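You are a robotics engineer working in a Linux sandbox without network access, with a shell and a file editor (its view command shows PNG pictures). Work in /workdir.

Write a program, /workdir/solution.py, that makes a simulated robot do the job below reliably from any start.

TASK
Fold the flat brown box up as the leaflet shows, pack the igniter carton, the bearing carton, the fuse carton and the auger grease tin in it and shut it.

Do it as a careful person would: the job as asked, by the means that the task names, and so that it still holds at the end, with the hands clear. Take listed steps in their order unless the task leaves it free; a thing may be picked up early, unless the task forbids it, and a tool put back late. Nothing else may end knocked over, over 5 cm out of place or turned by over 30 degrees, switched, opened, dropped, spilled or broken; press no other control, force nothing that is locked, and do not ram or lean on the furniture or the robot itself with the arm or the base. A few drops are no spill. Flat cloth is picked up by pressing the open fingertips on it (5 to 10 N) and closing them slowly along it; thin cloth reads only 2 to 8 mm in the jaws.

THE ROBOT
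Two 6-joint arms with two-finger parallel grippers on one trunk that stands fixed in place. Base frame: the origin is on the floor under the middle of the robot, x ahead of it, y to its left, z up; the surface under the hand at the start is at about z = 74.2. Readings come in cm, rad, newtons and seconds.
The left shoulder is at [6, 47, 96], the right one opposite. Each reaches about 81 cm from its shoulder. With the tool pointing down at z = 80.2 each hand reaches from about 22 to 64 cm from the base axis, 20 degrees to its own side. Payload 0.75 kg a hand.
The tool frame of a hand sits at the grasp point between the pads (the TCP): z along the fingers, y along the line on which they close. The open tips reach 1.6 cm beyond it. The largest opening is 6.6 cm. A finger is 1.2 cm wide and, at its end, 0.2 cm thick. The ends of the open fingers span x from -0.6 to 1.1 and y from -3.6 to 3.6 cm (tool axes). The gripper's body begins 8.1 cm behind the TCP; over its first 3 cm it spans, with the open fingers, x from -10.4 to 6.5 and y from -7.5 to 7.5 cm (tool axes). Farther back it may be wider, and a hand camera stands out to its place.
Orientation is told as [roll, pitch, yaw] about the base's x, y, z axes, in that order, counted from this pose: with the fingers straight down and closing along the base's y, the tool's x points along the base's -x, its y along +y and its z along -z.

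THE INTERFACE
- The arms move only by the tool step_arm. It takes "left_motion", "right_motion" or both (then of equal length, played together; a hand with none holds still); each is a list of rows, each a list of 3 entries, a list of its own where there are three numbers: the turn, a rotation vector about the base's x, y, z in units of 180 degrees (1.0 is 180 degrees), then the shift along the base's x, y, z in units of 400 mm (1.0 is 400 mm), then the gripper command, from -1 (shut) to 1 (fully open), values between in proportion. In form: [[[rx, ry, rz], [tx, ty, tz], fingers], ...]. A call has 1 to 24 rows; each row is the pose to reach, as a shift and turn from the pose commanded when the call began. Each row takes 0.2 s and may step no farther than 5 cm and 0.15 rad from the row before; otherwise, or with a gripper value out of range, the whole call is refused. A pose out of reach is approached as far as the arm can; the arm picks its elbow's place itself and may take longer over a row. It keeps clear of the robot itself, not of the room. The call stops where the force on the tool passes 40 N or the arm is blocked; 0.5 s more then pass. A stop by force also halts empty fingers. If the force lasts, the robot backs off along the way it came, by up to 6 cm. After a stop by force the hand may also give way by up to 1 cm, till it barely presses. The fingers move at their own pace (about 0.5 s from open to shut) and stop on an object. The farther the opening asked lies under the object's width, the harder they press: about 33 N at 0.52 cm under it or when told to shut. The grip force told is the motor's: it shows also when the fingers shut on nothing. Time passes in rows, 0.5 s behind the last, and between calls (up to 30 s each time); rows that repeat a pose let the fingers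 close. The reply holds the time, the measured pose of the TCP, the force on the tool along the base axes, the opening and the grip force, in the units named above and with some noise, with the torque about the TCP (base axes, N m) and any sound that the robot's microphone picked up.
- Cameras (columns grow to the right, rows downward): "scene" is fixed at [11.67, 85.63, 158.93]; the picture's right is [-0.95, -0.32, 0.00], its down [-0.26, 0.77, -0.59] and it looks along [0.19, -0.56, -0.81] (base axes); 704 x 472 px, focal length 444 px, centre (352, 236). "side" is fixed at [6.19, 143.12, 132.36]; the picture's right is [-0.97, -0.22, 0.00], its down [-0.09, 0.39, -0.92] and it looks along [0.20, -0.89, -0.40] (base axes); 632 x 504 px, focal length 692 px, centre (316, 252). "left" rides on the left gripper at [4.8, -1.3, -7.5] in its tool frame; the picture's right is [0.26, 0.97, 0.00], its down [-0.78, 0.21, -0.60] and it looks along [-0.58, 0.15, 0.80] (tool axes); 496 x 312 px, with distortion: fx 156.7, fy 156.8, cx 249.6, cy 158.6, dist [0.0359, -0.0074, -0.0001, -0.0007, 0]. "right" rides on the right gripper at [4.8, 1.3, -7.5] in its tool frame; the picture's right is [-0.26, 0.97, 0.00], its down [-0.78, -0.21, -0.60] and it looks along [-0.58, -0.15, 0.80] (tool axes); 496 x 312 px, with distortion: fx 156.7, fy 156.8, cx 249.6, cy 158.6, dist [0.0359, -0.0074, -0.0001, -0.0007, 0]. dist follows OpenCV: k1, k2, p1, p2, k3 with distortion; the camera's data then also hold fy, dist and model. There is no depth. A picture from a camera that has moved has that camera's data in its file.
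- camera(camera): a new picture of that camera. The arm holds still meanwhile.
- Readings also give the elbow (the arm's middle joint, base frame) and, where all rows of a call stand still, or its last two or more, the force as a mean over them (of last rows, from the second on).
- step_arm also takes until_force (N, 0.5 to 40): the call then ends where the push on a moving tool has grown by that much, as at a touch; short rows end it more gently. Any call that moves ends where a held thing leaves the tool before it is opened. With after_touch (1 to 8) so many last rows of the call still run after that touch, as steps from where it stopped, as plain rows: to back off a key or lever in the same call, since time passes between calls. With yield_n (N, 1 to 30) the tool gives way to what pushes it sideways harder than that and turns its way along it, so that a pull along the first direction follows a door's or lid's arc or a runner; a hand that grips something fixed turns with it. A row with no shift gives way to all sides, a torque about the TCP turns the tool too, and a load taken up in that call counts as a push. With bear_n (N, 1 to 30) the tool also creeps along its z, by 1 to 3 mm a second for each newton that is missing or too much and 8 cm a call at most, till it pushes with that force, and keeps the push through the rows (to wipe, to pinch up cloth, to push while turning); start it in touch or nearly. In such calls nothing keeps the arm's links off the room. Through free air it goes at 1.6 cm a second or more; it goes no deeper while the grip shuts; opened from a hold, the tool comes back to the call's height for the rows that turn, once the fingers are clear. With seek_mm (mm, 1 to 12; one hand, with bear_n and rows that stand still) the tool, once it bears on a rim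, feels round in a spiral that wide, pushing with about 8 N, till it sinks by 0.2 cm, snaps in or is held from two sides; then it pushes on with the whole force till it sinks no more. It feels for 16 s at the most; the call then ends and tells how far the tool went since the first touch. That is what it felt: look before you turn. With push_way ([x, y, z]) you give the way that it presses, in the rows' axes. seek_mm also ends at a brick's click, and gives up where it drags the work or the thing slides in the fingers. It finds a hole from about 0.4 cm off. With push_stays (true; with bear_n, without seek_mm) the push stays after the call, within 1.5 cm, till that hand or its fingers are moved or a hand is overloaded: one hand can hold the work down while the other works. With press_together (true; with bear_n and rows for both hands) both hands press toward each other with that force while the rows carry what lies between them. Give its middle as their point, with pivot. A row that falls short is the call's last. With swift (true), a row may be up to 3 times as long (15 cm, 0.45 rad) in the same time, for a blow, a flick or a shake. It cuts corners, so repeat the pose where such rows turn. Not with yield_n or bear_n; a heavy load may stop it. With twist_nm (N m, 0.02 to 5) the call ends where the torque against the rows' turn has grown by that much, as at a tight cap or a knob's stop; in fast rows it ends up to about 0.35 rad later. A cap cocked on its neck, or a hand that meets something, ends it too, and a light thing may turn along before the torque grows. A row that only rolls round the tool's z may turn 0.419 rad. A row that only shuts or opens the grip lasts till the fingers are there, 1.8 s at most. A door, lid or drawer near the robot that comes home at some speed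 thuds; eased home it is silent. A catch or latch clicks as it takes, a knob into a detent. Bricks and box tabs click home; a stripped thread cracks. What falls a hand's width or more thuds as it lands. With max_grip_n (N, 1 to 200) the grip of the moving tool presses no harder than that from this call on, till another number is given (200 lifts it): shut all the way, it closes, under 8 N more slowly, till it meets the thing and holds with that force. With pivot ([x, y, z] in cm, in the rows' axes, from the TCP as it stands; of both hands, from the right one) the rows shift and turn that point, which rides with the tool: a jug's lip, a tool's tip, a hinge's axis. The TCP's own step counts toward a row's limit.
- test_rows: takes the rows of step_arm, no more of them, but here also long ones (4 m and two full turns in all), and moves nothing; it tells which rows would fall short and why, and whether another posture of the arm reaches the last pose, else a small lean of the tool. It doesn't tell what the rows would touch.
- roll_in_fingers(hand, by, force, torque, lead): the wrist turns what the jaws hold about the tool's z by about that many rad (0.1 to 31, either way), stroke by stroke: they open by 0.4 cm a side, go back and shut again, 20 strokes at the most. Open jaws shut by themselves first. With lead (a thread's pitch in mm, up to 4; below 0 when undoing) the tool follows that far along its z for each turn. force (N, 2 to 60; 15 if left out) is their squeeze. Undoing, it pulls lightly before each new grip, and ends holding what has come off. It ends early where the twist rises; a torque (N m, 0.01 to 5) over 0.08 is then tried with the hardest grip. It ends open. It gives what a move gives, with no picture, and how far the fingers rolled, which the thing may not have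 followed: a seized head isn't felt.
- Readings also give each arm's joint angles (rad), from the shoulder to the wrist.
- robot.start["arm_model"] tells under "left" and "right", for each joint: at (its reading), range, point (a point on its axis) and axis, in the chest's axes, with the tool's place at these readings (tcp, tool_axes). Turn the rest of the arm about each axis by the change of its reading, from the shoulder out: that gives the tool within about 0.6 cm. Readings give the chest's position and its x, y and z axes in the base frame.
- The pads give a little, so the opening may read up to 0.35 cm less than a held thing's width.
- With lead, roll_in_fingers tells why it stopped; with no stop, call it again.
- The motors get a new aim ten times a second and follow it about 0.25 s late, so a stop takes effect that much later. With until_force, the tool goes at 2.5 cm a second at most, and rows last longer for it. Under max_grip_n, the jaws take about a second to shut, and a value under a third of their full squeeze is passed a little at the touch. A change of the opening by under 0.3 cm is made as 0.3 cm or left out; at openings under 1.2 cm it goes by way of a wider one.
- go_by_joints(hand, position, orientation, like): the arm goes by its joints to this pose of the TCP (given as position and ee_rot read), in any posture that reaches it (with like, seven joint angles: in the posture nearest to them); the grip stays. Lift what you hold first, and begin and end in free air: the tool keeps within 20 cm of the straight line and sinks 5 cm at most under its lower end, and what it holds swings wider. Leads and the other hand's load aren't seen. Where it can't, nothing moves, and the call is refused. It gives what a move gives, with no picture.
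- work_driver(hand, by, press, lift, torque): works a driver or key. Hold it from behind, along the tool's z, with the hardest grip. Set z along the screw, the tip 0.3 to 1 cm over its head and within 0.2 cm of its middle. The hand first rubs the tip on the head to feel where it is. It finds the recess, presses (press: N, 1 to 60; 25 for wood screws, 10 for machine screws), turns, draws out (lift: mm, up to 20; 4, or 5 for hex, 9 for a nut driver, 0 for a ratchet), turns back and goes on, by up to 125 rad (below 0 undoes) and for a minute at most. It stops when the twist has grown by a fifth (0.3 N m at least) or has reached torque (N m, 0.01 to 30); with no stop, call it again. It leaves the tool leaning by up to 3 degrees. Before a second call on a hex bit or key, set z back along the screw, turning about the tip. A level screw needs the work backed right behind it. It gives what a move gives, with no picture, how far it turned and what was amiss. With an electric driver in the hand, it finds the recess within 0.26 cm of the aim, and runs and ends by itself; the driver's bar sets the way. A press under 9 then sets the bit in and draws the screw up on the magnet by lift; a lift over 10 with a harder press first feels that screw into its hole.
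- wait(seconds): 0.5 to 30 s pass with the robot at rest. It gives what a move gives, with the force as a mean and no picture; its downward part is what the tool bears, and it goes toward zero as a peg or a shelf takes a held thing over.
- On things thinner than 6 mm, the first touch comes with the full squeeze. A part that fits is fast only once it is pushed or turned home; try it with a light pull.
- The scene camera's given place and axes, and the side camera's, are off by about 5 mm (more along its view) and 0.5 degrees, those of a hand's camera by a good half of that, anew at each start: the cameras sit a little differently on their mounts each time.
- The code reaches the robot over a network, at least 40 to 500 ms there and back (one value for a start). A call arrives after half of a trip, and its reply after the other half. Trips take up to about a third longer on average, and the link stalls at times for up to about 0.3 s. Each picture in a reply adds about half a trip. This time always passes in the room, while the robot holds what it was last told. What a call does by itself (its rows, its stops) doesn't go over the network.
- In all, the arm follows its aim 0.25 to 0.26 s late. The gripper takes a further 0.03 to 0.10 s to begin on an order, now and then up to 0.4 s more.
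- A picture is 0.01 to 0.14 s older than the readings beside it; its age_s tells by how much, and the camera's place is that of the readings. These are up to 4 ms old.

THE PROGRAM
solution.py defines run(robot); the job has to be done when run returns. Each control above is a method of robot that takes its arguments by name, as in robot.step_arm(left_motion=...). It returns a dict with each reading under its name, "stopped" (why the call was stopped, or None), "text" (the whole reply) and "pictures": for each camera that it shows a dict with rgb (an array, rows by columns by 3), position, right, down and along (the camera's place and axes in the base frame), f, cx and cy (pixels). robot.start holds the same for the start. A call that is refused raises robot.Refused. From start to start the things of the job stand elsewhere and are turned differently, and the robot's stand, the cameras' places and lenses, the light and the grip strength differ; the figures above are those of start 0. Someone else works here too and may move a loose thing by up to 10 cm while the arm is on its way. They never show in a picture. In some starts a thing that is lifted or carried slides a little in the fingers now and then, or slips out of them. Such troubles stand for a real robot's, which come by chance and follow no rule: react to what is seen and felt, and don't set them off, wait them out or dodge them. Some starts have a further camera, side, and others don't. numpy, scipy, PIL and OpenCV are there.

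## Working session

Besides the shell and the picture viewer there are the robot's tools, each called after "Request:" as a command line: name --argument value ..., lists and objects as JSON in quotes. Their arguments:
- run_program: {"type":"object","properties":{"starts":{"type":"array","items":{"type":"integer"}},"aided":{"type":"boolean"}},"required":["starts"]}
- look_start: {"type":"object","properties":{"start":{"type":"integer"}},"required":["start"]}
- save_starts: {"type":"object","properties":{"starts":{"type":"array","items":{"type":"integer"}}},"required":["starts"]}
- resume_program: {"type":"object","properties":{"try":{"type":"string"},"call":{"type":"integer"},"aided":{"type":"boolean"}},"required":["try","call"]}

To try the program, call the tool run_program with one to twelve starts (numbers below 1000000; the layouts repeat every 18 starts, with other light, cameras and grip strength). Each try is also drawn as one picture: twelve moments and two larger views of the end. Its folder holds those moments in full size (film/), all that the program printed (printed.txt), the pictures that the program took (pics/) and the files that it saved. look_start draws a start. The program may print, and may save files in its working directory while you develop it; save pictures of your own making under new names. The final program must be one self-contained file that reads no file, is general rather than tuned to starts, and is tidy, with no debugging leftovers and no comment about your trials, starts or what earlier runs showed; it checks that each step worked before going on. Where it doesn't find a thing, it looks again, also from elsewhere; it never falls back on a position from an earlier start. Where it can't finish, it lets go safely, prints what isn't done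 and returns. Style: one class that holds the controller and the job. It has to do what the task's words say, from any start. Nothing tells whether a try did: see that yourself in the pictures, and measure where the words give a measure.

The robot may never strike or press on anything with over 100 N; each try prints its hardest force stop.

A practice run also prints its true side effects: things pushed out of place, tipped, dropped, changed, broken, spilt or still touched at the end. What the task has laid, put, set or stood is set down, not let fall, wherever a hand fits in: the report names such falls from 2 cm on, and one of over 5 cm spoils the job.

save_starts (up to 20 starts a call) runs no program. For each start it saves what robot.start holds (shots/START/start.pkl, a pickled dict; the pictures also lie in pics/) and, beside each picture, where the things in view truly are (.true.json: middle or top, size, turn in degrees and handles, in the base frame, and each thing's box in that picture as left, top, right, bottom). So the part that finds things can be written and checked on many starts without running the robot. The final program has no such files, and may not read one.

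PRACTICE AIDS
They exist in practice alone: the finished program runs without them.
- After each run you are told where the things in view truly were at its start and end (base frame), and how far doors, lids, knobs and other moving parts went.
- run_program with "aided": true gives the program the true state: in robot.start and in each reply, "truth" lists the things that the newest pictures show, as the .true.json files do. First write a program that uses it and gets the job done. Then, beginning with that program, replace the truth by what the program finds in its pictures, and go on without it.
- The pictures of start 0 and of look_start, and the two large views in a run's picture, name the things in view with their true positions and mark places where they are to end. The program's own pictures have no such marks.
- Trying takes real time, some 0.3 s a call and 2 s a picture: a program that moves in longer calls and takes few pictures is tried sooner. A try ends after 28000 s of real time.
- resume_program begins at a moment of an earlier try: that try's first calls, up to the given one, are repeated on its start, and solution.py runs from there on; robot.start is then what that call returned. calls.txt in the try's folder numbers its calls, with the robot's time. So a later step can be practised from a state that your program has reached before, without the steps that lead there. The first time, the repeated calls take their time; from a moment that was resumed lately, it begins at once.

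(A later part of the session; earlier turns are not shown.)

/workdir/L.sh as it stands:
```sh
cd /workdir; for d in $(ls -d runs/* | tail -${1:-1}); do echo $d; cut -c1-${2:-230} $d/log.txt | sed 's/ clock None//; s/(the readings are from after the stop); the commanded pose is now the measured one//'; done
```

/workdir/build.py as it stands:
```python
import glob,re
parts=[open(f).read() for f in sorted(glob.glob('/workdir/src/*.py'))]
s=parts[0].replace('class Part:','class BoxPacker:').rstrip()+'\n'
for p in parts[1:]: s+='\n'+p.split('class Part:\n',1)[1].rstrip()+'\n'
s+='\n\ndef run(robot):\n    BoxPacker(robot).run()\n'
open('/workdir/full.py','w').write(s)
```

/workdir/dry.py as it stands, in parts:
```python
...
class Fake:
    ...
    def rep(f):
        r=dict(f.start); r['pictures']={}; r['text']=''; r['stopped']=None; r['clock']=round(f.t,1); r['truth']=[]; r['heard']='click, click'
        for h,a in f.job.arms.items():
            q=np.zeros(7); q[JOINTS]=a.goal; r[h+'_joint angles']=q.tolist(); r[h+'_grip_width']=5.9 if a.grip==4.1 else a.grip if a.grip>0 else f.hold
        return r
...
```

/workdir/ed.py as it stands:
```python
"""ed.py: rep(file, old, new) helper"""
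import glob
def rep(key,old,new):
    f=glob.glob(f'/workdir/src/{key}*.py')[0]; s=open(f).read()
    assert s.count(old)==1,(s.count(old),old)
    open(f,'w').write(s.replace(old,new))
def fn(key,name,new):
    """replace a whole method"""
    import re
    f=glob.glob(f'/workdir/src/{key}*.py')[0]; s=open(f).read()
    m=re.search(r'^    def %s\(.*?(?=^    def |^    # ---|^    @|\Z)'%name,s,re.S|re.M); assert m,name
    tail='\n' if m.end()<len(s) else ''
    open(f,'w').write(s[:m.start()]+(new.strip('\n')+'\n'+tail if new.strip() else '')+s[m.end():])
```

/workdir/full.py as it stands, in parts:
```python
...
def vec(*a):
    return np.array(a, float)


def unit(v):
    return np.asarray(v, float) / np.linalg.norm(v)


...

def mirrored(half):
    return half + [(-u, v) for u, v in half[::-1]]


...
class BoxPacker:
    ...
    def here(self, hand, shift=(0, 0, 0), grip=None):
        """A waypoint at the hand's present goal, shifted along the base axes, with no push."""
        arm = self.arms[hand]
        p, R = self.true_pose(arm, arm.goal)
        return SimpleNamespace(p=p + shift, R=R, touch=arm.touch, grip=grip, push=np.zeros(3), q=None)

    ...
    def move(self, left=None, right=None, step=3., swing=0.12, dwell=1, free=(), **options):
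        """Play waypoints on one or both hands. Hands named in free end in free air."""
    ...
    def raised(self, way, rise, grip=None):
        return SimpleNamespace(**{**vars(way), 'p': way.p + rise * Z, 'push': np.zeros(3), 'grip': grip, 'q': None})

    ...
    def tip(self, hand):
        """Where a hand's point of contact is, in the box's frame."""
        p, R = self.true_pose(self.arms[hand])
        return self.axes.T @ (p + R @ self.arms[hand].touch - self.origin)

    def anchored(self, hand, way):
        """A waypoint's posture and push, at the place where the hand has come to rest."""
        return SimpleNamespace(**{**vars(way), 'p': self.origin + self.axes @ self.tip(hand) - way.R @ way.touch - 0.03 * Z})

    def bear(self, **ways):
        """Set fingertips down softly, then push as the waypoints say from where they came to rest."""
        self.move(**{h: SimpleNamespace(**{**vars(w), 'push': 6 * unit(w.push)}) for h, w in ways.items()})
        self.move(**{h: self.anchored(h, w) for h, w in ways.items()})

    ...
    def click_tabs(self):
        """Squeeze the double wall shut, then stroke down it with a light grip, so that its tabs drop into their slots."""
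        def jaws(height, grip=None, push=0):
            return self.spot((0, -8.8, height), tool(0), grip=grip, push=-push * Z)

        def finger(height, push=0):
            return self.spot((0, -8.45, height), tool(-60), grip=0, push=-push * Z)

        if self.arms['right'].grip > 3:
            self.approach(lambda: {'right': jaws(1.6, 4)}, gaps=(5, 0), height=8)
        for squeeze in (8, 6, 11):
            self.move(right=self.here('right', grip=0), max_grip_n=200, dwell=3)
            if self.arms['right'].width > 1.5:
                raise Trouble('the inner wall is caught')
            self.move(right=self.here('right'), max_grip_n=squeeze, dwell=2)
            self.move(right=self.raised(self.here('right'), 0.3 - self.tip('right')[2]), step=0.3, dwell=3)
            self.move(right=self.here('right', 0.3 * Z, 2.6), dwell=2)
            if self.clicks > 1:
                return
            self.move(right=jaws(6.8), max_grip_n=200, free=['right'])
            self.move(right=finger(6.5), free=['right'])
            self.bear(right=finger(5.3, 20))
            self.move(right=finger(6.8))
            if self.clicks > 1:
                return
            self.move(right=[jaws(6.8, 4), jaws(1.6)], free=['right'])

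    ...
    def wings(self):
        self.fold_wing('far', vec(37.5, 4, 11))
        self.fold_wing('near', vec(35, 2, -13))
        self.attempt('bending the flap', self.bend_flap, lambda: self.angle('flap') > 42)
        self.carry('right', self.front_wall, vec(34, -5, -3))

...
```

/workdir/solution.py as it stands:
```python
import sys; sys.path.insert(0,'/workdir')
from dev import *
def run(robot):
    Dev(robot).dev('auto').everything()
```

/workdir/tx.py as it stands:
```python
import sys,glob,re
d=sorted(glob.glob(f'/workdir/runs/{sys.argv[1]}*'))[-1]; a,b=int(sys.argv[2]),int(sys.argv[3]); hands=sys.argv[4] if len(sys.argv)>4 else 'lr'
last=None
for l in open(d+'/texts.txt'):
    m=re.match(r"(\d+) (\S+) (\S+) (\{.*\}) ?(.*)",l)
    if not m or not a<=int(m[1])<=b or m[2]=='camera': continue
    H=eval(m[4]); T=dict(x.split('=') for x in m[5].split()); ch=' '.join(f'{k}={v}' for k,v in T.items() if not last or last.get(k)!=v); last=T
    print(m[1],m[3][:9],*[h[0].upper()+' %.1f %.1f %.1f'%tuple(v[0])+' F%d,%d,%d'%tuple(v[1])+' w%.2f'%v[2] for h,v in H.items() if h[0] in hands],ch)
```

```bash
cd /workdir && cat > e1.py <<'E'
from ed import *
rep('0',"def mirrored(half):",'''def changed(way, **values):
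    return SimpleNamespace(**{**vars(way), **values})


def mirrored(half):''')
rep('1',"SimpleNamespace(**{**vars(way), 'p': way.p + rise * Z, 'push': np.zeros(3), 'grip': grip, 'q': None})","changed(way, p=way.p + rise * Z, push=np.zeros(3), grip=grip, q=None)")
rep('1',"SimpleNamespace(**{**vars(way), 'p': self.origin + self.axes @ self.tip(hand) - way.R @ way.touch - 0.03 * Z})","changed(way, p=self.origin + self.axes @ self.tip(hand) - way.R @ way.touch - 0.03 * Z)")
rep('1',"SimpleNamespace(**{**vars(w), 'push': 6 * unit(w.push)})","changed(w, push=6 * unit(w.push))")
rep('5',"self.move(right=self.raised(self.here('right'), 0.3 - self.tip('right')[2]), step=0.3, dwell=3)","self.move(right=changed(self.here('right', (0.4 - self.tip('right')[2]) * Z), push=-10 * Z), step=0.3, dwell=3)")
rep('6',"vec(37.5, 4, 11)","vec(37.5, 2, 11)")
E
python3 e1.py && python3 build.py && python3 dry.py 4 14 | grep  "wings\|FAIL\|TROU" | cut -c1-220 | tail -7
```

```text
== wings calls 300 pics 201 clock 601 r j2<55 j3>54 j5>40 j4<18 j6<69 l j2<35 j3>88 j5>30 j4<76 j6<105
== wings calls 309 pics 203 clock 617 r j2<55 j3>54 j5>40 j4<18 j6<68 l j2<35 j3>88 j5>30 j4<76 j6<105
```

Request:
run_program --starts '[14,3,0,7]' --aided true

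```text
start 14: the program ran to its end; ended at 893 s after 626 calls; force stops 0; side effects: none; picture: runs/071_start14/film.png
truly, at the start (base frame, cm): flat brown box middle [33.8, 18.7, 74.3], turned -8.0 degrees; igniter carton middle [28.4, -12.2, 75.3], turned 178.0 degrees; flat brown box inside top [33.8, 18.9, 74.5], turned -8.0 degrees; bearing carton middle [46.9, -18.8, 75.2], turned 10.0 degrees; fuse carton middle [31.9, -29.4, 75.2], turned 56.0 degrees; auger grease tin middle [42.3, -9.3, 75.3], turned 148.0 degrees; flat brown box right side middle [46.3, 16.9, 74.3], turned to 0.0 degrees (shut 90.0, open 0.0); flat brown box front wall middle [32.1, 7.2, 74.3], turned to -0.0 degrees (shut 90.0, open 0.0); box leaflet middle [60.8, 16.9, 87.5], turned -92.0 degrees; flat brown box back wall middle [35.5, 30.2, 74.3], turned to -0.0 degrees (shut 90.0, open 0.0); flat brown box right front ear middle [44.6, 5.3, 74.3], turned to -0.0 degrees (shut 90.0, open 0.0); flat brown box wall top middle [31.7, 4.5, 74.3], turned to -0.0 degrees (shut 90.0, open 0.0); flat brown box right back ear middle [48.0, 28.3, 74.3], turned to 0.0 degrees (shut 90.0, open 0.0); flat brown box inner wall middle [31.3, 1.8, 74.3], turned to 0.0 degrees (shut 90.0, open 0.0); flat brown box left side middle [21.3, 20.6, 74.3], turned to 0.0 degrees (shut 90.0, open 0.0); flat brown box left front ear middle [19.6, 9.0, 74.3], turned to -0.0 degrees (shut 90.0, open 0.0)
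truly, at the end (base frame, cm): flat brown box inside top [33.4, -4.4, 74.5], turned -3.0 degrees; flat brown box wall top middle [32.9, -13.4, 79.3], turned to 88.0 degrees (shut 90.0, open 0.0); flat brown box front wall middle [32.9, -13.8, 76.8], turned to 89.4 degrees (shut 90.0, open 0.0); flat brown box inner wall middle [33.0, -13.1, 76.9], turned to 91.1 degrees (shut 90.0, open 0.0); flat brown box lid flap middle [33.0, -12.6, 76.6], turned to 85.1 degrees (shut 90.0, open 0.0); flat brown box back wall middle [33.9, 4.6, 76.8], turned to 87.6 degrees (shut 90.0, open 0.0); flat brown box lid middle [33.5, -3.9, 78.9], turned to 94.6 degrees (shut 90.0, open 0.0); flat brown box left side middle [23.3, -4.1, 76.8], turned to 90.2 degrees (shut 90.0, open 0.0); flat brown box right lid wing middle [43.0, -4.7, 77.0], turned to 94.9 degrees (shut 90.0, open 0.0); flat brown box right side middle [43.6, -5.2, 76.8], turned to 90.0 degrees (shut 90.0, open 0.0); box leaflet middle [61.0, 17.0, 87.5], turned -92.0 degrees
truly, parts that move: flat brown box right side turns from 90 (shut) to 0 (open) degrees: 0 at the start, 0 to 145.1 on the way, 90 at the end; flat brown box front wall turns from 90 (shut) to 0 (open) degrees: -0 at the start, -0.1 to 90.5 on the way, 89.4 at the end; flat brown box back wall turns from 90 (shut) to 0 (open) degrees: -0 at the start, -0.8 to 90.5 on the way, 87.6 at the end; flat brown box right front ear turns from 90 (shut) to 0 (open) degrees: -0 at the start, -25.4 to 158.2 on the way, 89.6 at the end; flat brown box wall top turns from 90 (shut) to 0 (open) degrees: -0 at the start, -0 to 97.5 on the way, 88 at the end; flat brown box right back ear turns from 90 (shut) to 0 (open) degrees: 0 at the start, -25.3 to 163.6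 on the way, 89.4 at the end; flat brown box inner wall turns from 90 (shut) to 0 (open) degrees: 0 at the start, 0 to 109.9 on the way, 91.1 at the end; flat brown box left side turns from 90 (shut) to 0 (open) degrees: 0 at the start, 0 to 149.1 on the way, 90.2 at the end

start 3: the program ran to its end; ended at 885 s after 652 calls; force stops 0; side effects: none; picture: runs/071_start3/film.png
truly, at the start (base frame, cm): flat brown box middle [33.9, 24.9, 74.3], turned -19.0 degrees; igniter carton middle [33.7, -7.4, 75.3], turned 100.0 degrees; flat brown box inside top [34.0, 25.0, 74.5], turned -19.0 degrees; bearing carton middle [23.4, -6.1, 75.2], turned -85.0 degrees; fuse carton middle [35.3, -20.1, 75.2], turned 176.0 degrees; auger grease tin middle [44.0, -5.2, 75.3], turned 112.0 degrees; flat brown box front wall middle [30.1, 13.9, 74.3], turned to -0.0 degrees (shut 90.0, open 0.0); flat brown box wall top middle [29.1, 11.3, 74.3], turned to -0.0 degrees (shut 90.0, open 0.0); flat brown box inner wall middle [28.2, 8.7, 74.3], turned to 0.0 degrees (shut 90.0, open 0.0); flat brown box right front ear middle [41.9, 9.6, 74.3], turned to -0.0 degrees (shut 90.0, open 0.0); flat brown box right side middle [45.8, 20.7, 74.3], turned to 0.0 degrees (shut 90.0, open 0.0); flat brown box left front ear middle [18.1, 18.0, 74.3], turned to -0.0 degrees (shut 90.0, open 0.0); flat brown box left side middle [22.0, 29.1, 74.3], turned to 0.0 degrees (shut 90.0, open 0.0); box leaflet middle [62.9, 17.9, 87.5], turned -101.0 degrees; flat brown box back wall middle [37.8, 35.8, 74.3], turned to -0.0 degrees (shut 90.0, open 0.0); flat brown box right back ear middle [49.7, 31.6, 74.3], turned to 0.0 degrees (shut 90.0, open 0.0)
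truly, at the end (base frame, cm): flat brown box inside top [33.7, -5.3, 74.5], turned -3.0 degrees; flat brown box wall top middle [33.3, -14.3, 79.3], turned to 87.6 degrees (shut 90.0, open 0.0); flat brown box front wall middle [33.3, -14.7, 76.8], turned to 89.4 degrees (shut 90.0, open 0.0); flat brown box inner wall middle [33.3, -13.9, 76.9], turned to 91.6 degrees (shut 90.0, open 0.0); flat brown box lid flap middle [33.3, -13.5, 76.6], turned to 85.1 degrees (shut 90.0, open 0.0); flat brown box back wall middle [34.2, 3.8, 76.8], turned to 87.5 degrees (shut 90.0, open 0.0); flat brown box lid middle [33.8, -4.8, 78.9], turned to 94.6 degrees (shut 90.0, open 0.0); flat brown box left side middle [23.6, -5.0, 76.8], turned to 90.8 degrees (shut 90.0, open 0.0); flat brown box right side middle [43.9, -6.0, 76.8], turned to 90.3 degrees (shut 90.0, open 0.0); box leaflet middle [63.1, 17.9, 87.5], turned -101.0 degrees
truly, parts that move: flat brown box front wall turns from 90 (shut) to 0 (open) degrees: -0 at the start, -0 to 90.3 on the way, 89.4 at the end; flat brown box wall top turns from 90 (shut) to 0 (open) degrees: -0 at the start, -0 to 97.5 on the way, 87.6 at the end; flat brown box inner wall turns from 90 (shut) to 0 (open) degrees: 0 at the start, 0 to 109.8 on the way, 91.6 at the end; flat brown box right front ear turns from 90 (shut) to 0 (open) degrees: -0 at the start, -27.9 to 157.4 on the way, 89.6 at the end; flat brown box right side turns from 90 (shut) to 0 (open) degrees: 0 at the start, 0 to 146.7 on the way, 90.3 at the end; flat brown box left front ear turns from 90 (shut) to 0 (open) degrees: -0 at the start, -47.8 to 156.9 on the way, 89.6 at the end; flat brown box left side turns from 90 (shut) to 0 (open) degrees: 0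 at the start, 0 to 151.5 on the way, 90.8 at the end; flat brown box back wall turns from 90 (shut) to 0 (open) degrees: -0 at the start, -0.8 to 90.5 on the way, 87.5 at the end

start 0: the program ran to its end; ended at 957 s after 674 calls; force stops 0; side effects: none; picture: runs/071_start0/film.png
truly, at the start (base frame, cm): flat brown box middle [31.2, 32.9, 74.3], turned -3.0 degrees; igniter carton middle [24.9, -4.1, 75.3], turned -105.0 degrees; flat brown box inside top [31.2, 33.0, 74.5], turned -3.0 degrees; bearing carton middle [33.6, -17.2, 75.2], turned 5.0 degrees; fuse carton middle [45.9, 7.2, 75.2], turned 137.0 degrees; auger grease tin middle [47.9, -8.9, 75.3], turned 30.0 degrees; flat brown box front wall middle [30.7, 21.2, 74.3], turned to -0.0 degrees (shut 90.0, open 0.0); flat brown box wall top middle [30.5, 18.5, 74.3], turned to -0.0 degrees (shut 90.0, open 0.0); flat brown box right front ear middle [43.2, 20.5, 74.3], turned to -0.0 degrees (shut 90.0, open 0.0); flat brown box inner wall middle [30.4, 15.7, 74.3], turned to 0.0 degrees (shut 90.0, open 0.0); flat brown box right side middle [43.8, 32.2, 74.3], turned to 0.0 degrees (shut 90.0, open 0.0); flat brown box left front ear middle [18.1, 21.7, 74.3], turned to -0.0 degrees (shut 90.0, open 0.0); flat brown box left side middle [18.6, 33.5, 74.3], turned to 0.0 degrees (shut 90.0, open 0.0); box leaflet middle [66.6, 29.3, 87.5], turned -101.0 degrees; flat brown box back wall middle [31.8, 44.5, 74.3], turned to -0.0 degrees (shut 90.0, open 0.0); flat brown box right back ear middle [44.4, 43.8, 74.3], turned to 0.0 degrees (shut 90.0, open 0.0)
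truly, at the end (base frame, cm): flat brown box inside top [34.3, -5.9, 74.5], turned -3.0 degrees; flat brown box wall top middle [33.8, -14.9, 79.3], turned to 83.6 degrees (shut 90.0, open 0.0); flat brown box inner wall middle [33.9, -14.5, 76.9], turned to 95.5 degrees (shut 90.0, open 0.0); flat brown box front wall middle [33.8, -15.2, 76.8], turned to 89.5 degrees (shut 90.0, open 0.0); flat brown box lid flap middle [33.9, -14.0, 76.6], turned to 85.1 degrees (shut 90.0, open 0.0); flat brown box lid middle [34.4, -5.3, 78.9], turned to 94.6 degrees (shut 90.0, open 0.0); flat brown box back wall middle [34.8, 3.2, 76.8], turned to 87.6 degrees (shut 90.0, open 0.0); flat brown box left side middle [24.2, -5.5, 76.8], turned to 90.8 degrees (shut 90.0, open 0.0); flat brown box right side middle [44.5, -6.6, 76.8], turned to 90.2 degrees (shut 90.0, open 0.0); box leaflet middle [66.6, 29.3, 87.5], turned -101.0 degrees
truly, parts that move: flat brown box front wall turns from 90 (shut) to 0 (open) degrees: -0 at the start, -0 to 90 on the way, 89.5 at the end; flat brown box wall top turns from 90 (shut) to 0 (open) degrees: -0 at the start, -0 to 97.5 on the way, 83.6 at the end; flat brown box right front ear turns from 90 (shut) to 0 (open) degrees: -0 at the start, -23.9 to 156.8 on the way, 89.6 at the end; flat brown box inner wall turns from 90 (shut) to 0 (open) degrees: 0 at the start, 0 to 110.1 on the way, 95.5 at the end; flat brown box right side turns from 90 (shut) to 0 (open) degrees: 0 at the start, 0 to 144.7 on the way, 90.2 at the end; flat brown box left front ear turns from 90 (shut) to 0 (open) degrees: -0 at the start, -36.9 to 158.2 on the way, 89.6 at the end; flat brown box left side turns from 90 (shut) to 0 (open) degrees: 0 at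 the start, 0 to 148.3 on the way, 90.8 at the end; flat brown box back wall turns from 90 (shut) to 0 (open) degrees: -0 at the start, -0.5 to 90.5 on the way, 87.6 at the end

start 7: the program ran to its end; ended at 710 s after 469 calls; force stops 2, the hardest at 49 N; side effects: none; picture: runs/071_start7/film.png
truly, at the start (base frame, cm): flat brown box middle [30.8, 24.1, 74.3], turned 9.0 degrees; igniter carton middle [30.9, -3.2, 75.3], turned -84.0 degrees; flat brown box inside top [30.7, 24.2, 74.5], turned 9.0 degrees; bearing carton middle [33.1, -21.1, 75.2], turned -47.0 degrees; fuse carton middle [42.0, -1.7, 75.2], turned 94.0 degrees; auger grease tin middle [39.0, -10.4, 75.3], turned 59.0 degrees; flat brown box front wall middle [32.7, 12.6, 74.3], turned to -0.0 degrees (shut 90.0, open 0.0); flat brown box right side middle [43.2, 26.1, 74.3], turned to 0.0 degrees (shut 90.0, open 0.0); flat brown box right front ear middle [45.1, 14.5, 74.3], turned to -0.0 degrees (shut 90.0, open 0.0); flat brown box wall top middle [33.1, 9.8, 74.3], turned to -0.0 degrees (shut 90.0, open 0.0); flat brown box inner wall middle [33.6, 7.1, 74.3], turned to 0.0 degrees (shut 90.0, open 0.0); flat brown box back wall middle [28.9, 35.5, 74.3], turned to -0.0 degrees (shut 90.0, open 0.0); flat brown box right back ear middle [41.3, 37.5, 74.3], turned to 0.0 degrees (shut 90.0, open 0.0); flat brown box left side middle [18.3, 22.0, 74.3], turned to 0.0 degrees (shut 90.0, open 0.0); flat brown box left front ear middle [20.3, 10.4, 74.3], turned to -0.0 degrees (shut 90.0, open 0.0); box leaflet middle [62.1, 31.1, 87.5], turned -88.0 degrees
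truly, at the end (base frame, cm): flat brown box middle [37.6, -0.3, 74.4], turned 5.0 degrees; igniter carton middle [37.4, -23.1, 75.3], turned -179.0 degrees; flat brown box inside top [37.6, -0.2, 74.5], turned 5.0 degrees; bearing carton middle [27.5, -23.4, 75.2], turned 1.0 degrees; fuse carton middle [34.5, -30.2, 75.2], turned 91.0 degrees; auger grease tin middle [27.7, -31.0, 75.3], turned 44.0 degrees; flat brown box wall top middle [38.4, -9.1, 79.3], turned to 80.2 degrees (shut 90.0, open 0.0); flat brown box inner wall middle [38.4, -8.8, 77.0], turned to 98.8 degrees (shut 90.0, open 0.0); flat brown box front wall middle [38.5, -9.5, 76.8], turned to 89.5 degrees (shut 90.0, open 0.0); flat brown box right back ear middle [44.1, 9.3, 76.8], turned to 86.0 degrees (shut 90.0, open 0.0); flat brown box back wall middle [36.5, 11.2, 74.4], turned to 0.0 degrees (shut 90.0, open 0.0); flat brown box lid middle [35.4, 22.3, 74.3], turned to -0.0 degrees (shut 90.0, open 0.0); flat brown box left side middle [27.6, -1.3, 76.8], turned to 91.6 degrees (shut 90.0, open 0.0); flat brown box left back ear middle [24.0, 7.6, 76.9], turned to -82.3 degrees (shut 90.0, open 0.0); flat brown box right lid wing middle [47.0, 23.7, 74.4], turned to 0.1 degrees (shut 90.0, open 0.0); flat brown box right side middle [47.7, 0.6, 76.8], turned to 90.2 degrees (shut 90.0, open 0.0)
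truly, parts that move: flat brown box front wall turns from 90 (shut) to 0 (open) degrees: -0 at the start, -0 to 89.9 on the way, 89.5 at the end; flat brown box right side turns from 90 (shut) to 0 (open) degrees: 0 at the start, 0 to 146.2 on the way, 90.2 at the end; flat brown box right front ear turns from 90 (shut) to 0 (open) degrees: -0 at the start, -27.9 to 158 on the way, 89.6 at the end; flat brown box wall top turns from 90 (shut) to 0 (open) degrees: -0 at the start, -0.2 to 97.6 on the way, 80.2 at the end; flat brown box inner wall turns from 90 (shut) to 0 (open) degrees: 0 at the start, 0 to 109.5 on the way, 98.8 at the end; flat brown box back wall turns from 90 (shut) to 0 (open) degrees: -0 at the start, -0.9 to 0.8 on the way, 0 at the end; flat brown box right back ear turns from 90 (shut) to 0 (open) degrees: 0 at the start, -27.9 to 161.9 on the way, 86 at the end; flat brown box left side turns from 90 (shut) to 0 (open) degrees: 0 at the start, 0 to 156 on the way, 91.6 at the end
```

```bash
cd /workdir && ./L.sh 4 190 | grep -v "== prepare\|resume\| drag \| calibrate \| carry "
```

```text
runs/071_start0
== clear_the_table saved 68 real 108
#146 break_side 32.0 7.0 -1.3 e[-0.3 -0.5 -0.3] q=1.00 fS=20
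#168 sweep_side 31.6 7.3 -2.0 e[-0.4 -0.5 -0.2] q=0.98 fS=87 fFE=-12 fBE=-10
== far_side saved 168 real 296
#214 break_side 39.7 4.7 -1.3 e[-0.4 -0.6 -0.2] q=1.00 nS=26
#235 sweep_side 39.8 5.0 -0.9 e[-0.3 -0.6 -0.1] q=0.99 nS=84 nFE=-17 nBE=-14
== near_side saved 235 real 425
#270 bend_ear 35.6 7.1 -0.2 e[-0.3 -0.5 -0.2] q=0.98 fFE=89~17(84)
#284 bend_ear 35.7 7.1 0.0 e[-0.3 -0.5 -0.3] q=0.98 fFE=85 nFE=89~5(85)
== front_ears saved 285 clock 434.5 real 526
#304 lift_front 35.6 8.0 -0.4 e[-0.3 -0.5 -0.4] q=0.99 FW=30 nFE=85
   >> 336 heard: click, click
#346 close_front 35.4 8.0 -0.2 e[-0.3 -0.5 -0.2] q=0.99 FW=91 WT=72~3(80) IW=100~4 fS=91 fFE=85(90) nFE=85(90)
== fold_front saved 346 real 637
#381 bend_ear 35.8 1.1 0.3 e[-0.4 -0.5 -0.5] q=0.98 fBE=88
#395 bend_ear 35.9 1.0 -0.1 e[-0.4 -0.5 -0.1] q=0.98 fBE=85 nBE=83~30(88)
== back_ears saved 396 clock 591.5 real 749
#424 raise_lid 35.7 0.4 -1.6 e[-0.4 -0.5 -0.5] q=0.92 BW=37 L=10
== lid_up saved 424 real 813
   >> 454 stopped in row 6 (left hand): the held thing left the tool; the commanded pose is now the measured one
   >> 455 stopped in row 6 (left hand): the held thing left the tool; the commanded pose is now the measured one
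#463 bend_wing 37.4 1.8 9.8 e[-0.3 -0.5 -0.1] q=0.97 fW=59
   >> 471 stopped in row 4 (left hand): the held thing left the tool; the commanded pose is now the measured one
   >> 473 stopped in row 3 (left hand): the held thing left the tool; the commanded pose is now the measured one
#482 press_wing 37.1 2.0 12.7 e[-0.4 -0.5 -0.5] q=0.92 fW=91
   >> 525 stopped in row 2 (left hand): the held thing left the tool; the commanded pose is now the measured one
   >> 527 stopped in row 3 (left hand): the held thing left the tool; the commanded pose is now the measured one
   >> 528 stopped in row 4 (left hand): the held thing left the tool; the commanded pose is now the measured one
#536 bend_wing 35.0 1.7 -13.9 e[-0.4 -0.6 -0.8] q=0.94 nW=60
#553 press_wing 35.1 1.6 -14.6 e[-0.3 -0.6 -0.9] q=0.94 BW=30 nW=92~15
#568 bend_flap 35.1 1.6 -14.6 e[-0.3 -0.6 -1. ] q=0.93 BW=25(27) L=13(9) LF=56(59)
== wings saved 582 real 1103
== pack saved 644 real 1191
#659 shut_lid 34.0 -4.9 -3.6 e[-0.5 -0.4 -0.4] q=0.98 BW=89 L=63
#674 shut_lid 33.8 -6.5 -3.6 e[-0.5 -0.5 -0.4] q=1.00 L=87(95) LF=85~15
== shut saved 674 real 1266
runs/071_start14
== clear_the_table saved 45 real 70
#109 break_side 31.8 8.2 -0.6 e[ 0.5 -0.   0.2] q=0.93 fS=22
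#131 sweep_side 31.5 8.3 -1.1 e[0.4 0.1 0. ] q=0.93 fS=87 fFE=-11 fBE=-9
== far_side saved 131 real 237
#191 break_side 39.6 5.1 5.0 e[0.4 0.1 0.2] q=0.89 nS=20
#212 sweep_side 39.7 5.4 5.5 e[0.5 0.1 0.4] q=0.90 nS=87 nFE=-18 nBE=-17
== near_side saved 212 real 388
#247 bend_ear 35.6 6.9 0.7 e[0.5 0.1 0.4] q=0.98 fFE=88~11(85)
#261 bend_ear 35.7 6.9 0.8 e[ 0.5  0.  -0. ] q=0.98 nFE=83~30
== front_ears saved 262 clock 397.6 real 492
#281 lift_front 35.5 7.8 0.5 e[0.5 0.1 0.5] q=0.97 FW=29
   >> 300 stopped in row 2 (right hand): the held thing left the tool; the commanded pose is now the measured one
   >> 304 heard: click, click
#314 close_front 35.1 8.0 0.7 e[0.4 0.1 0.5] q=0.99 FW=91 WT=79~4 IW=100~4 fS=91 fFE=85(90)
== fold_front saved 314 real 580
#349 bend_ear 35.7 1.1 0.3 e[ 0.5 -0.   0.3] q=0.98 fBE=90(87)
   >> 357 stopped in row 5 (left hand): the held thing left the tool; the commanded pose is now the measured one
#364 bend_ear 35.8 0.9 0.2 e[0.5 0.1 0.2] q=0.98 fBE=85 nBE=83~30(90)
== back_ears saved 365 clock 543.7 real 690
#393 raise_lid 35.3 -0.2 -1.3 e[ 0.4  0.1 -0.2] q=0.91 BW=36 L=11
== lid_up saved 393 real 754
#418 approach 38.0 2.1 10.9 e[ 0.5 -0.2  0.7] q=0.87
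   >> 423 stopped in row 11 (left hand): the held thing left the tool; the commanded pose is now the measured one
#431 bend_wing 37.8 2.0 10.8 e[ 0.5 -0.1  0.5] q=0.92 fW=57
   >> 439 stopped in row 4 (left hand): the held thing left the tool; the commanded pose is now the measured one
   >> 441 stopped in row 3 (left hand): the held thing left the tool; the commanded pose is now the measured one
#450 press_wing 37.5 1.8 11.7 e[ 0.4 -0.2 -0.1] q=0.94 fW=98(96?)
#487 bend_wing 35.2 2.4 -11.5 e[ 0.4 -0.1  0.3] q=0.86 nW=59
   >> 495 stopped in row 3 (left hand): the held thing left the tool; the commanded pose is now the measured one
   >> 497 stopped in row 3 (left hand): the held thing left the tool; the commanded pose is now the measured one
   >> 498 stopped in row 1 (left hand): the held thing left the tool; the commanded pose is now the measured one
#507 press_wing 35.2 2.1 -13.6 e[ 0.4 -0.1  0.3] q=0.89 nW=95
#522 bend_flap 35.2 2.1 -13.7 e[ 0.4 -0.1  0.2] q=0.86 BW=27 LF=60
== wings saved 536 real 1034
== pack saved 596 real 1115
#611 shut_lid 34.1 -4.1 -3.6 e[0.6 0.1 0.4] q=0.91 WT=82(88) BW=91 L=67 fW=94
#626 shut_lid 33.8 -4.5 -2.8 e[0.4 0.1 0.1] q=1.00 IW=98(91) L=87(95) LF=85~15
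== shut saved 626 real 1191
runs/071_start3
== clear_the_table saved 68 real 98
#146 break_side 30.4 7.2 -1.3 e[0.3 0.2 0.5] q=0.98 fS=21
#168 sweep_side 30.1 7.4 -1.7 e[0.3 0.1 0.2] q=0.94 fS=88 fFE=-14 fBE=-11
== far_side saved 168 real 280
   >> 190 right hand out of reach, approached as far as the arm can: row 1 (row 1: the arm would meet the robot's body; short by 0.8 cm and 0.017 rad)
#214 break_side 39.7 4.7 -0.8 e[0.4 0.1 0.3] q=0.95 nS=25
#235 sweep_side 39.7 5.1 -0.5 e[0.4 0.2 0.3] q=0.94 nS=89 nFE=-23 nBE=-22
== near_side saved 235 real 407
#270 bend_ear 35.6 6.9 0.3 e[0.3 0.1 0.3] q=0.96 fFE=84~4
#284 bend_ear 35.7 7.1 0.5 e[0.4 0.2 0.2] q=0.97 nFE=83~30
== front_ears saved 285 clock 415.3 real 503
#304 lift_front 35.5 7.9 0.2 e[0.4 0.1 0.2] q=0.99 FW=31
   >> 330 heard: click, click
#341 close_front 35.5 7.7 0.2 e[0.3 0.2 0.2] q=0.99 FW=91 WT=75~3(91) IW=100~4(88) fFE=85(90) nFE=85(90)
== fold_front saved 341 real 596
#376 bend_ear 35.8 1.2 0.0 e[0.2 0.3 0.3] q=0.99 fBE=90(88)
#390 bend_ear 35.9 1.0 -0.2 e[0.2 0.2 0.1] q=0.98 fBE=85 nBE=83~30(89)
== back_ears saved 391 clock 556.8 real 699
#419 raise_lid 35.6 0.1 -1.4 e[0.3 0.3 0.5] q=0.94 BW=36 L=10
== lid_up saved 419 real 759
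   >> 449 stopped in row 11 (left hand): the held thing left the tool; the commanded pose is now the measured one
#457 bend_wing 37.5 1.9 11.3 e[0.4 0.2 0.3] q=0.97 fW=58
   >> 465 stopped in row 4 (left hand): the held thing left the tool; the commanded pose is now the measured one
   >> 467 stopped in row 3 (left hand): the held thing left the tool; the commanded pose is now the measured one
#476 press_wing 37.3 2.2 14.0 e[0.4 0.4 0.1] q=0.97 fW=89
   >> 506 stopped in row 3 (left hand): the held thing left the tool; the commanded pose is now the measured one
   >> 507 stopped in row 9 (left hand): the held thing left the tool; the commanded pose is now the measured one
#515 bend_wing 34.9 2.3 -12.6 e[0.3 0.2 0.2] q=0.91 nW=59
   >> 523 stopped in row 3 (left hand): the held thing left the tool; the commanded pose is now the measured one
#533 press_wing 35.0 2.0 -14.1 e[ 0.3  0.1 -0.2] q=0.93 BW=31(35) nW=92~15
#548 bend_flap 35.0 2.0 -13.9 e[0.3 0.1 0. ] q=0.92 BW=25(29) L=14(10) LF=59
== wings saved 562 real 1030
== pack saved 622 real 1105
#637 shut_lid 34.3 -4.0 -2.8 e[0.5 0.2 0.5] q=0.94 BW=89 L=66
#652 shut_lid 34.0 -5.2 -2.7 e[0.3 0.3 0.3] q=1.00 L=87(95) LF=85~15
== shut saved 652 real 1175
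runs/071_start7
== clear_the_table saved 56 real 92
#120 break_side 32.7 8.5 -0.4 e[-0.5  0.2 -0.4] q=0.99 fS=20
#142 sweep_side 32.5 8.6 -0.5 e[-0.5  0.1 -0.2] q=0.99 fS=88 fFE=-14 fBE=-11
== far_side saved 142 real 272
#188 break_side 40.5 5.1 7.3 e[-0.5  0.1  0. ] q=0.88 nS=26
#209 sweep_side 40.5 5.4 7.7 e[-0.4  0.1 -0.3] q=0.91 nS=93 nFE=-35 nBE=-0(-34)
== near_side saved 209 real 414
#244 bend_ear 35.6 6.9 0.6 e[-0.4  0.1 -0.2] q=0.97 fFE=83~30
#258 bend_ear 35.8 7.0 1.2 e[-0.4  0.1  0.1] q=0.97 nFE=83~30
== front_ears saved 259 clock 423.1 real 522
#278 lift_front 35.4 7.5 1.2 e[-0.4  0.1  0.1] q=0.98 FW=30 nS=90
   >> 297 stopped in row 2 (right hand): the held thing left the tool; the commanded pose is now the measured one
   >> 301 heard: click, click
#311 close_front 35.0 7.7 1.2 e[-0.3  0.2  0.1] q=0.98 FW=91 WT=79~4 IW=100~4 fS=92(90)
== fold_front saved 311 real 617
#346 bend_ear 35.1 1.2 1.1 e[-0.5  0.3  0.1] q=0.96 fBE=83~30(86)
   >> 351 stopped in row 3 (left hand): the force on the tool passed its limit at 49 N 
TROUBLE 351 stopped in row 3 (left hand): the force on the tool passed its limit at 49 N (the readings ['bend_both:1107', 'bend_ear:1082', 'approach:350', 'move:272', 'play:65'] x=35.6 yaw=1
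#360 recover 35.1 0.6 1.0 e[-0.6  0.2 -0. ] q=0.97
   >> 386 stopped in row 3 (left hand): the force on the tool passed its limit at 43 N 
TROUBLE 386 stopped in row 3 (left hand): the force on the tool passed its limit at 43 N (the readings ['bend_both:1107', 'bend_ear:1082', 'approach:350', 'move:272', 'play:65'] x=36.3 FW=89
#395 recover 35.8 0.5 0.4 e[-0.5  0.2 -0.4] q=0.99
#416 bend_ear 37.0 -0.5 5.2 e[-0.5  0.2  0.1] q=0.91 nBE=83~30(-79)
TROUBLE 416 the box gave way to the near back ear ['bend_both:1107'] x=37.5 yaw=5.07 FW=89.5 WT=80.3 IW=98.8 fS=90.2 fFE=89.6 fBE=86.1 nS=91.4 nFE=89.6 nBE=-78.9
#425 recover 36.8 -0.7 4.8 e[-0.4  0.1 -0.3] q=0.95 nBE=50~20(-79)
#460 bend_ear 37.3 -0.1 5.4 e[-0.6  0.1 -0.4] q=0.92 nBE=83~30(-82)
TROUBLE 460 the box gave way to the near back ear ['bend_both:1107'] x=37.9 yaw=5.86 FW=89.5 WT=80.2 IW=98.8 fS=90.2 fFE=89.6 fBE=86 nS=91.6 nFE=89.6 nBE=-82.4
#469 recover 37.2 -0.1 5.2 e[-0.4  0.2  0.1] q=0.96 nBE=50~20(-82)
FAILED Trouble('folding the back ears did not succeed') ['back_ears:1438', 'fold_ears:1112', 'attempt:1414']
x=37.6 yaw=5.07 FW=89.5 WT=80.2 IW=98.8 fS=90.2 fFE=89.6 fBE=86 nS=91.6 nFE=89.6 nBE=-82.3
```

View /workdir/runs/071_start14/film.png

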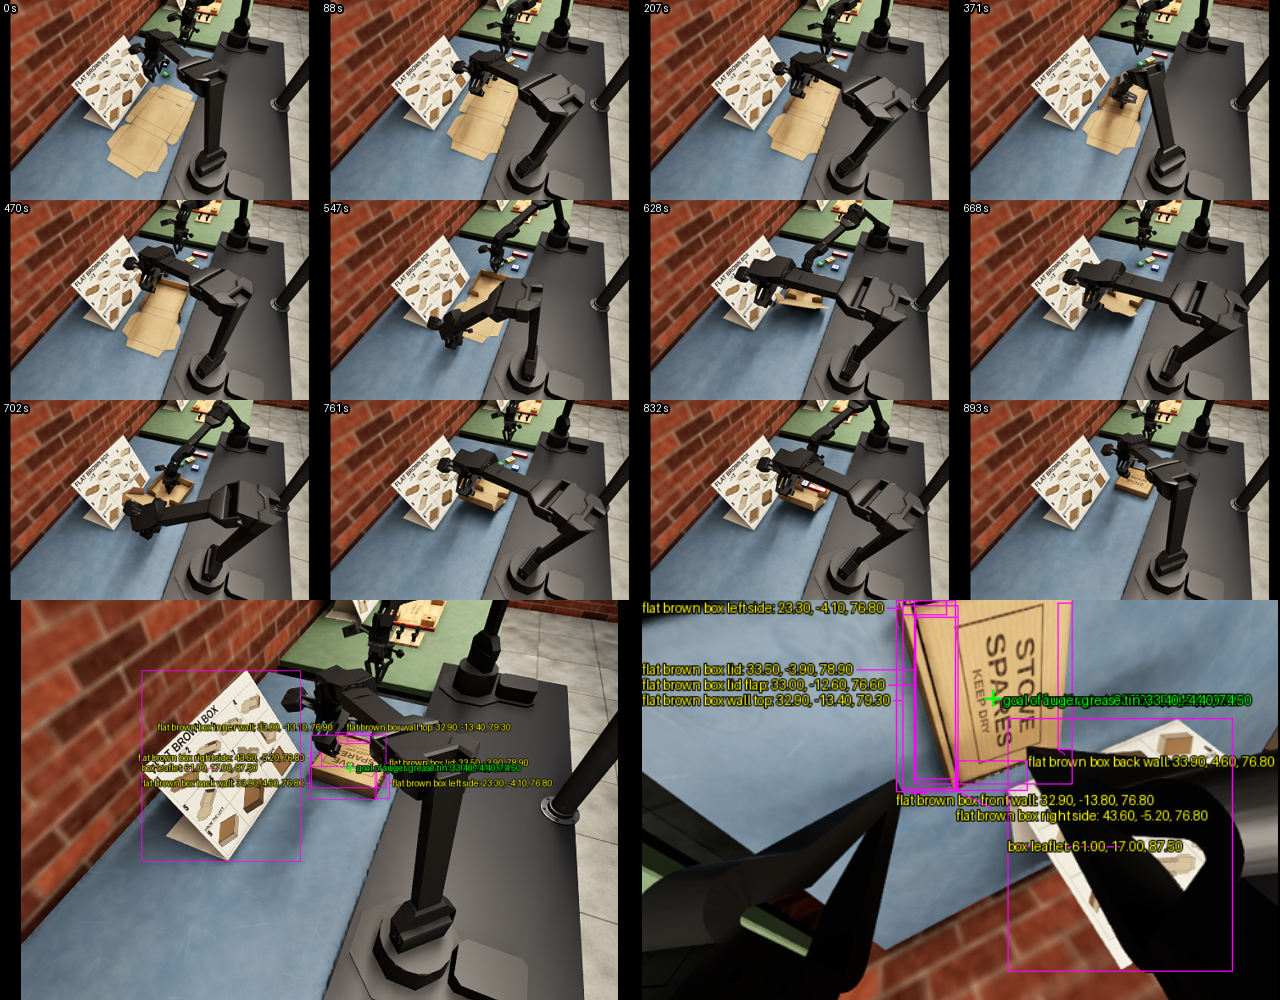

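```bash
cd /workdir && cp -r src src_071 && cat src/9_tail.py | head -20 && python3 tx.py 071_start7 196 206 r
```

```text
class Part:
    # ---------------------------------------------------------------- the job
    def attempt(self, what, step, done, tries=3):
        """Repeat a step till it is seen to be done."""
        for _ in range(tries):
            if done():
                return
            try:
                step()
            except Trouble as trouble:
                self.recover(trouble)
        if not done():
            raise Trouble(f'{what} did not succeed')

    def recover(self, trouble):
        self.back_off()
        self.look(*HANDS)

    def prepare(self):
        self.survey()
196 play R -15.6 -4.4 1.0 F-1,-3,2 w6.60 x=41 y=4.9 yaw=7.74 fS=86.6 fFE=-13 fBE=-13 nS=24.6
197 play R -15.7 -4.3 0.6 F0,-1,7 w6.60 
198 play R -14.6 -4.4 0.7 F-10,-8,4 w6.60 nS=25.3
199 play R -7.3 -4.4 2.3 F-12,-11,12 w6.60 x=41.2 y=5.1 yaw=8.02 nS=144 nFE=-18.1 nBE=-18.1
200 play R -7.0 -4.4 2.2 F-13,-14,14 w6.60 nS=148 nFE=-29.8 nBE=-29.7
201 play R -6.9 -4.3 2.0 F-4,1,18 w6.60 nS=152 nFE=-44.5 nBE=-44.5
202 step R -6.8 -4.3 1.8 F-2,4,10 w6.60 nS=156 nFE=-62.9 nBE=-62.8
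203 play R -13.0 -4.4 6.6 F3,4,-2 w6.60 nS=92.5 nFE=-33.8 nBE=-33.8
204 play R -12.9 -4.4 6.7 F3,4,-2 w6.60 x=40.9 y=5.3
205 play R -2.4 -11.7 22.0 F0,0,-2 w6.60 
```

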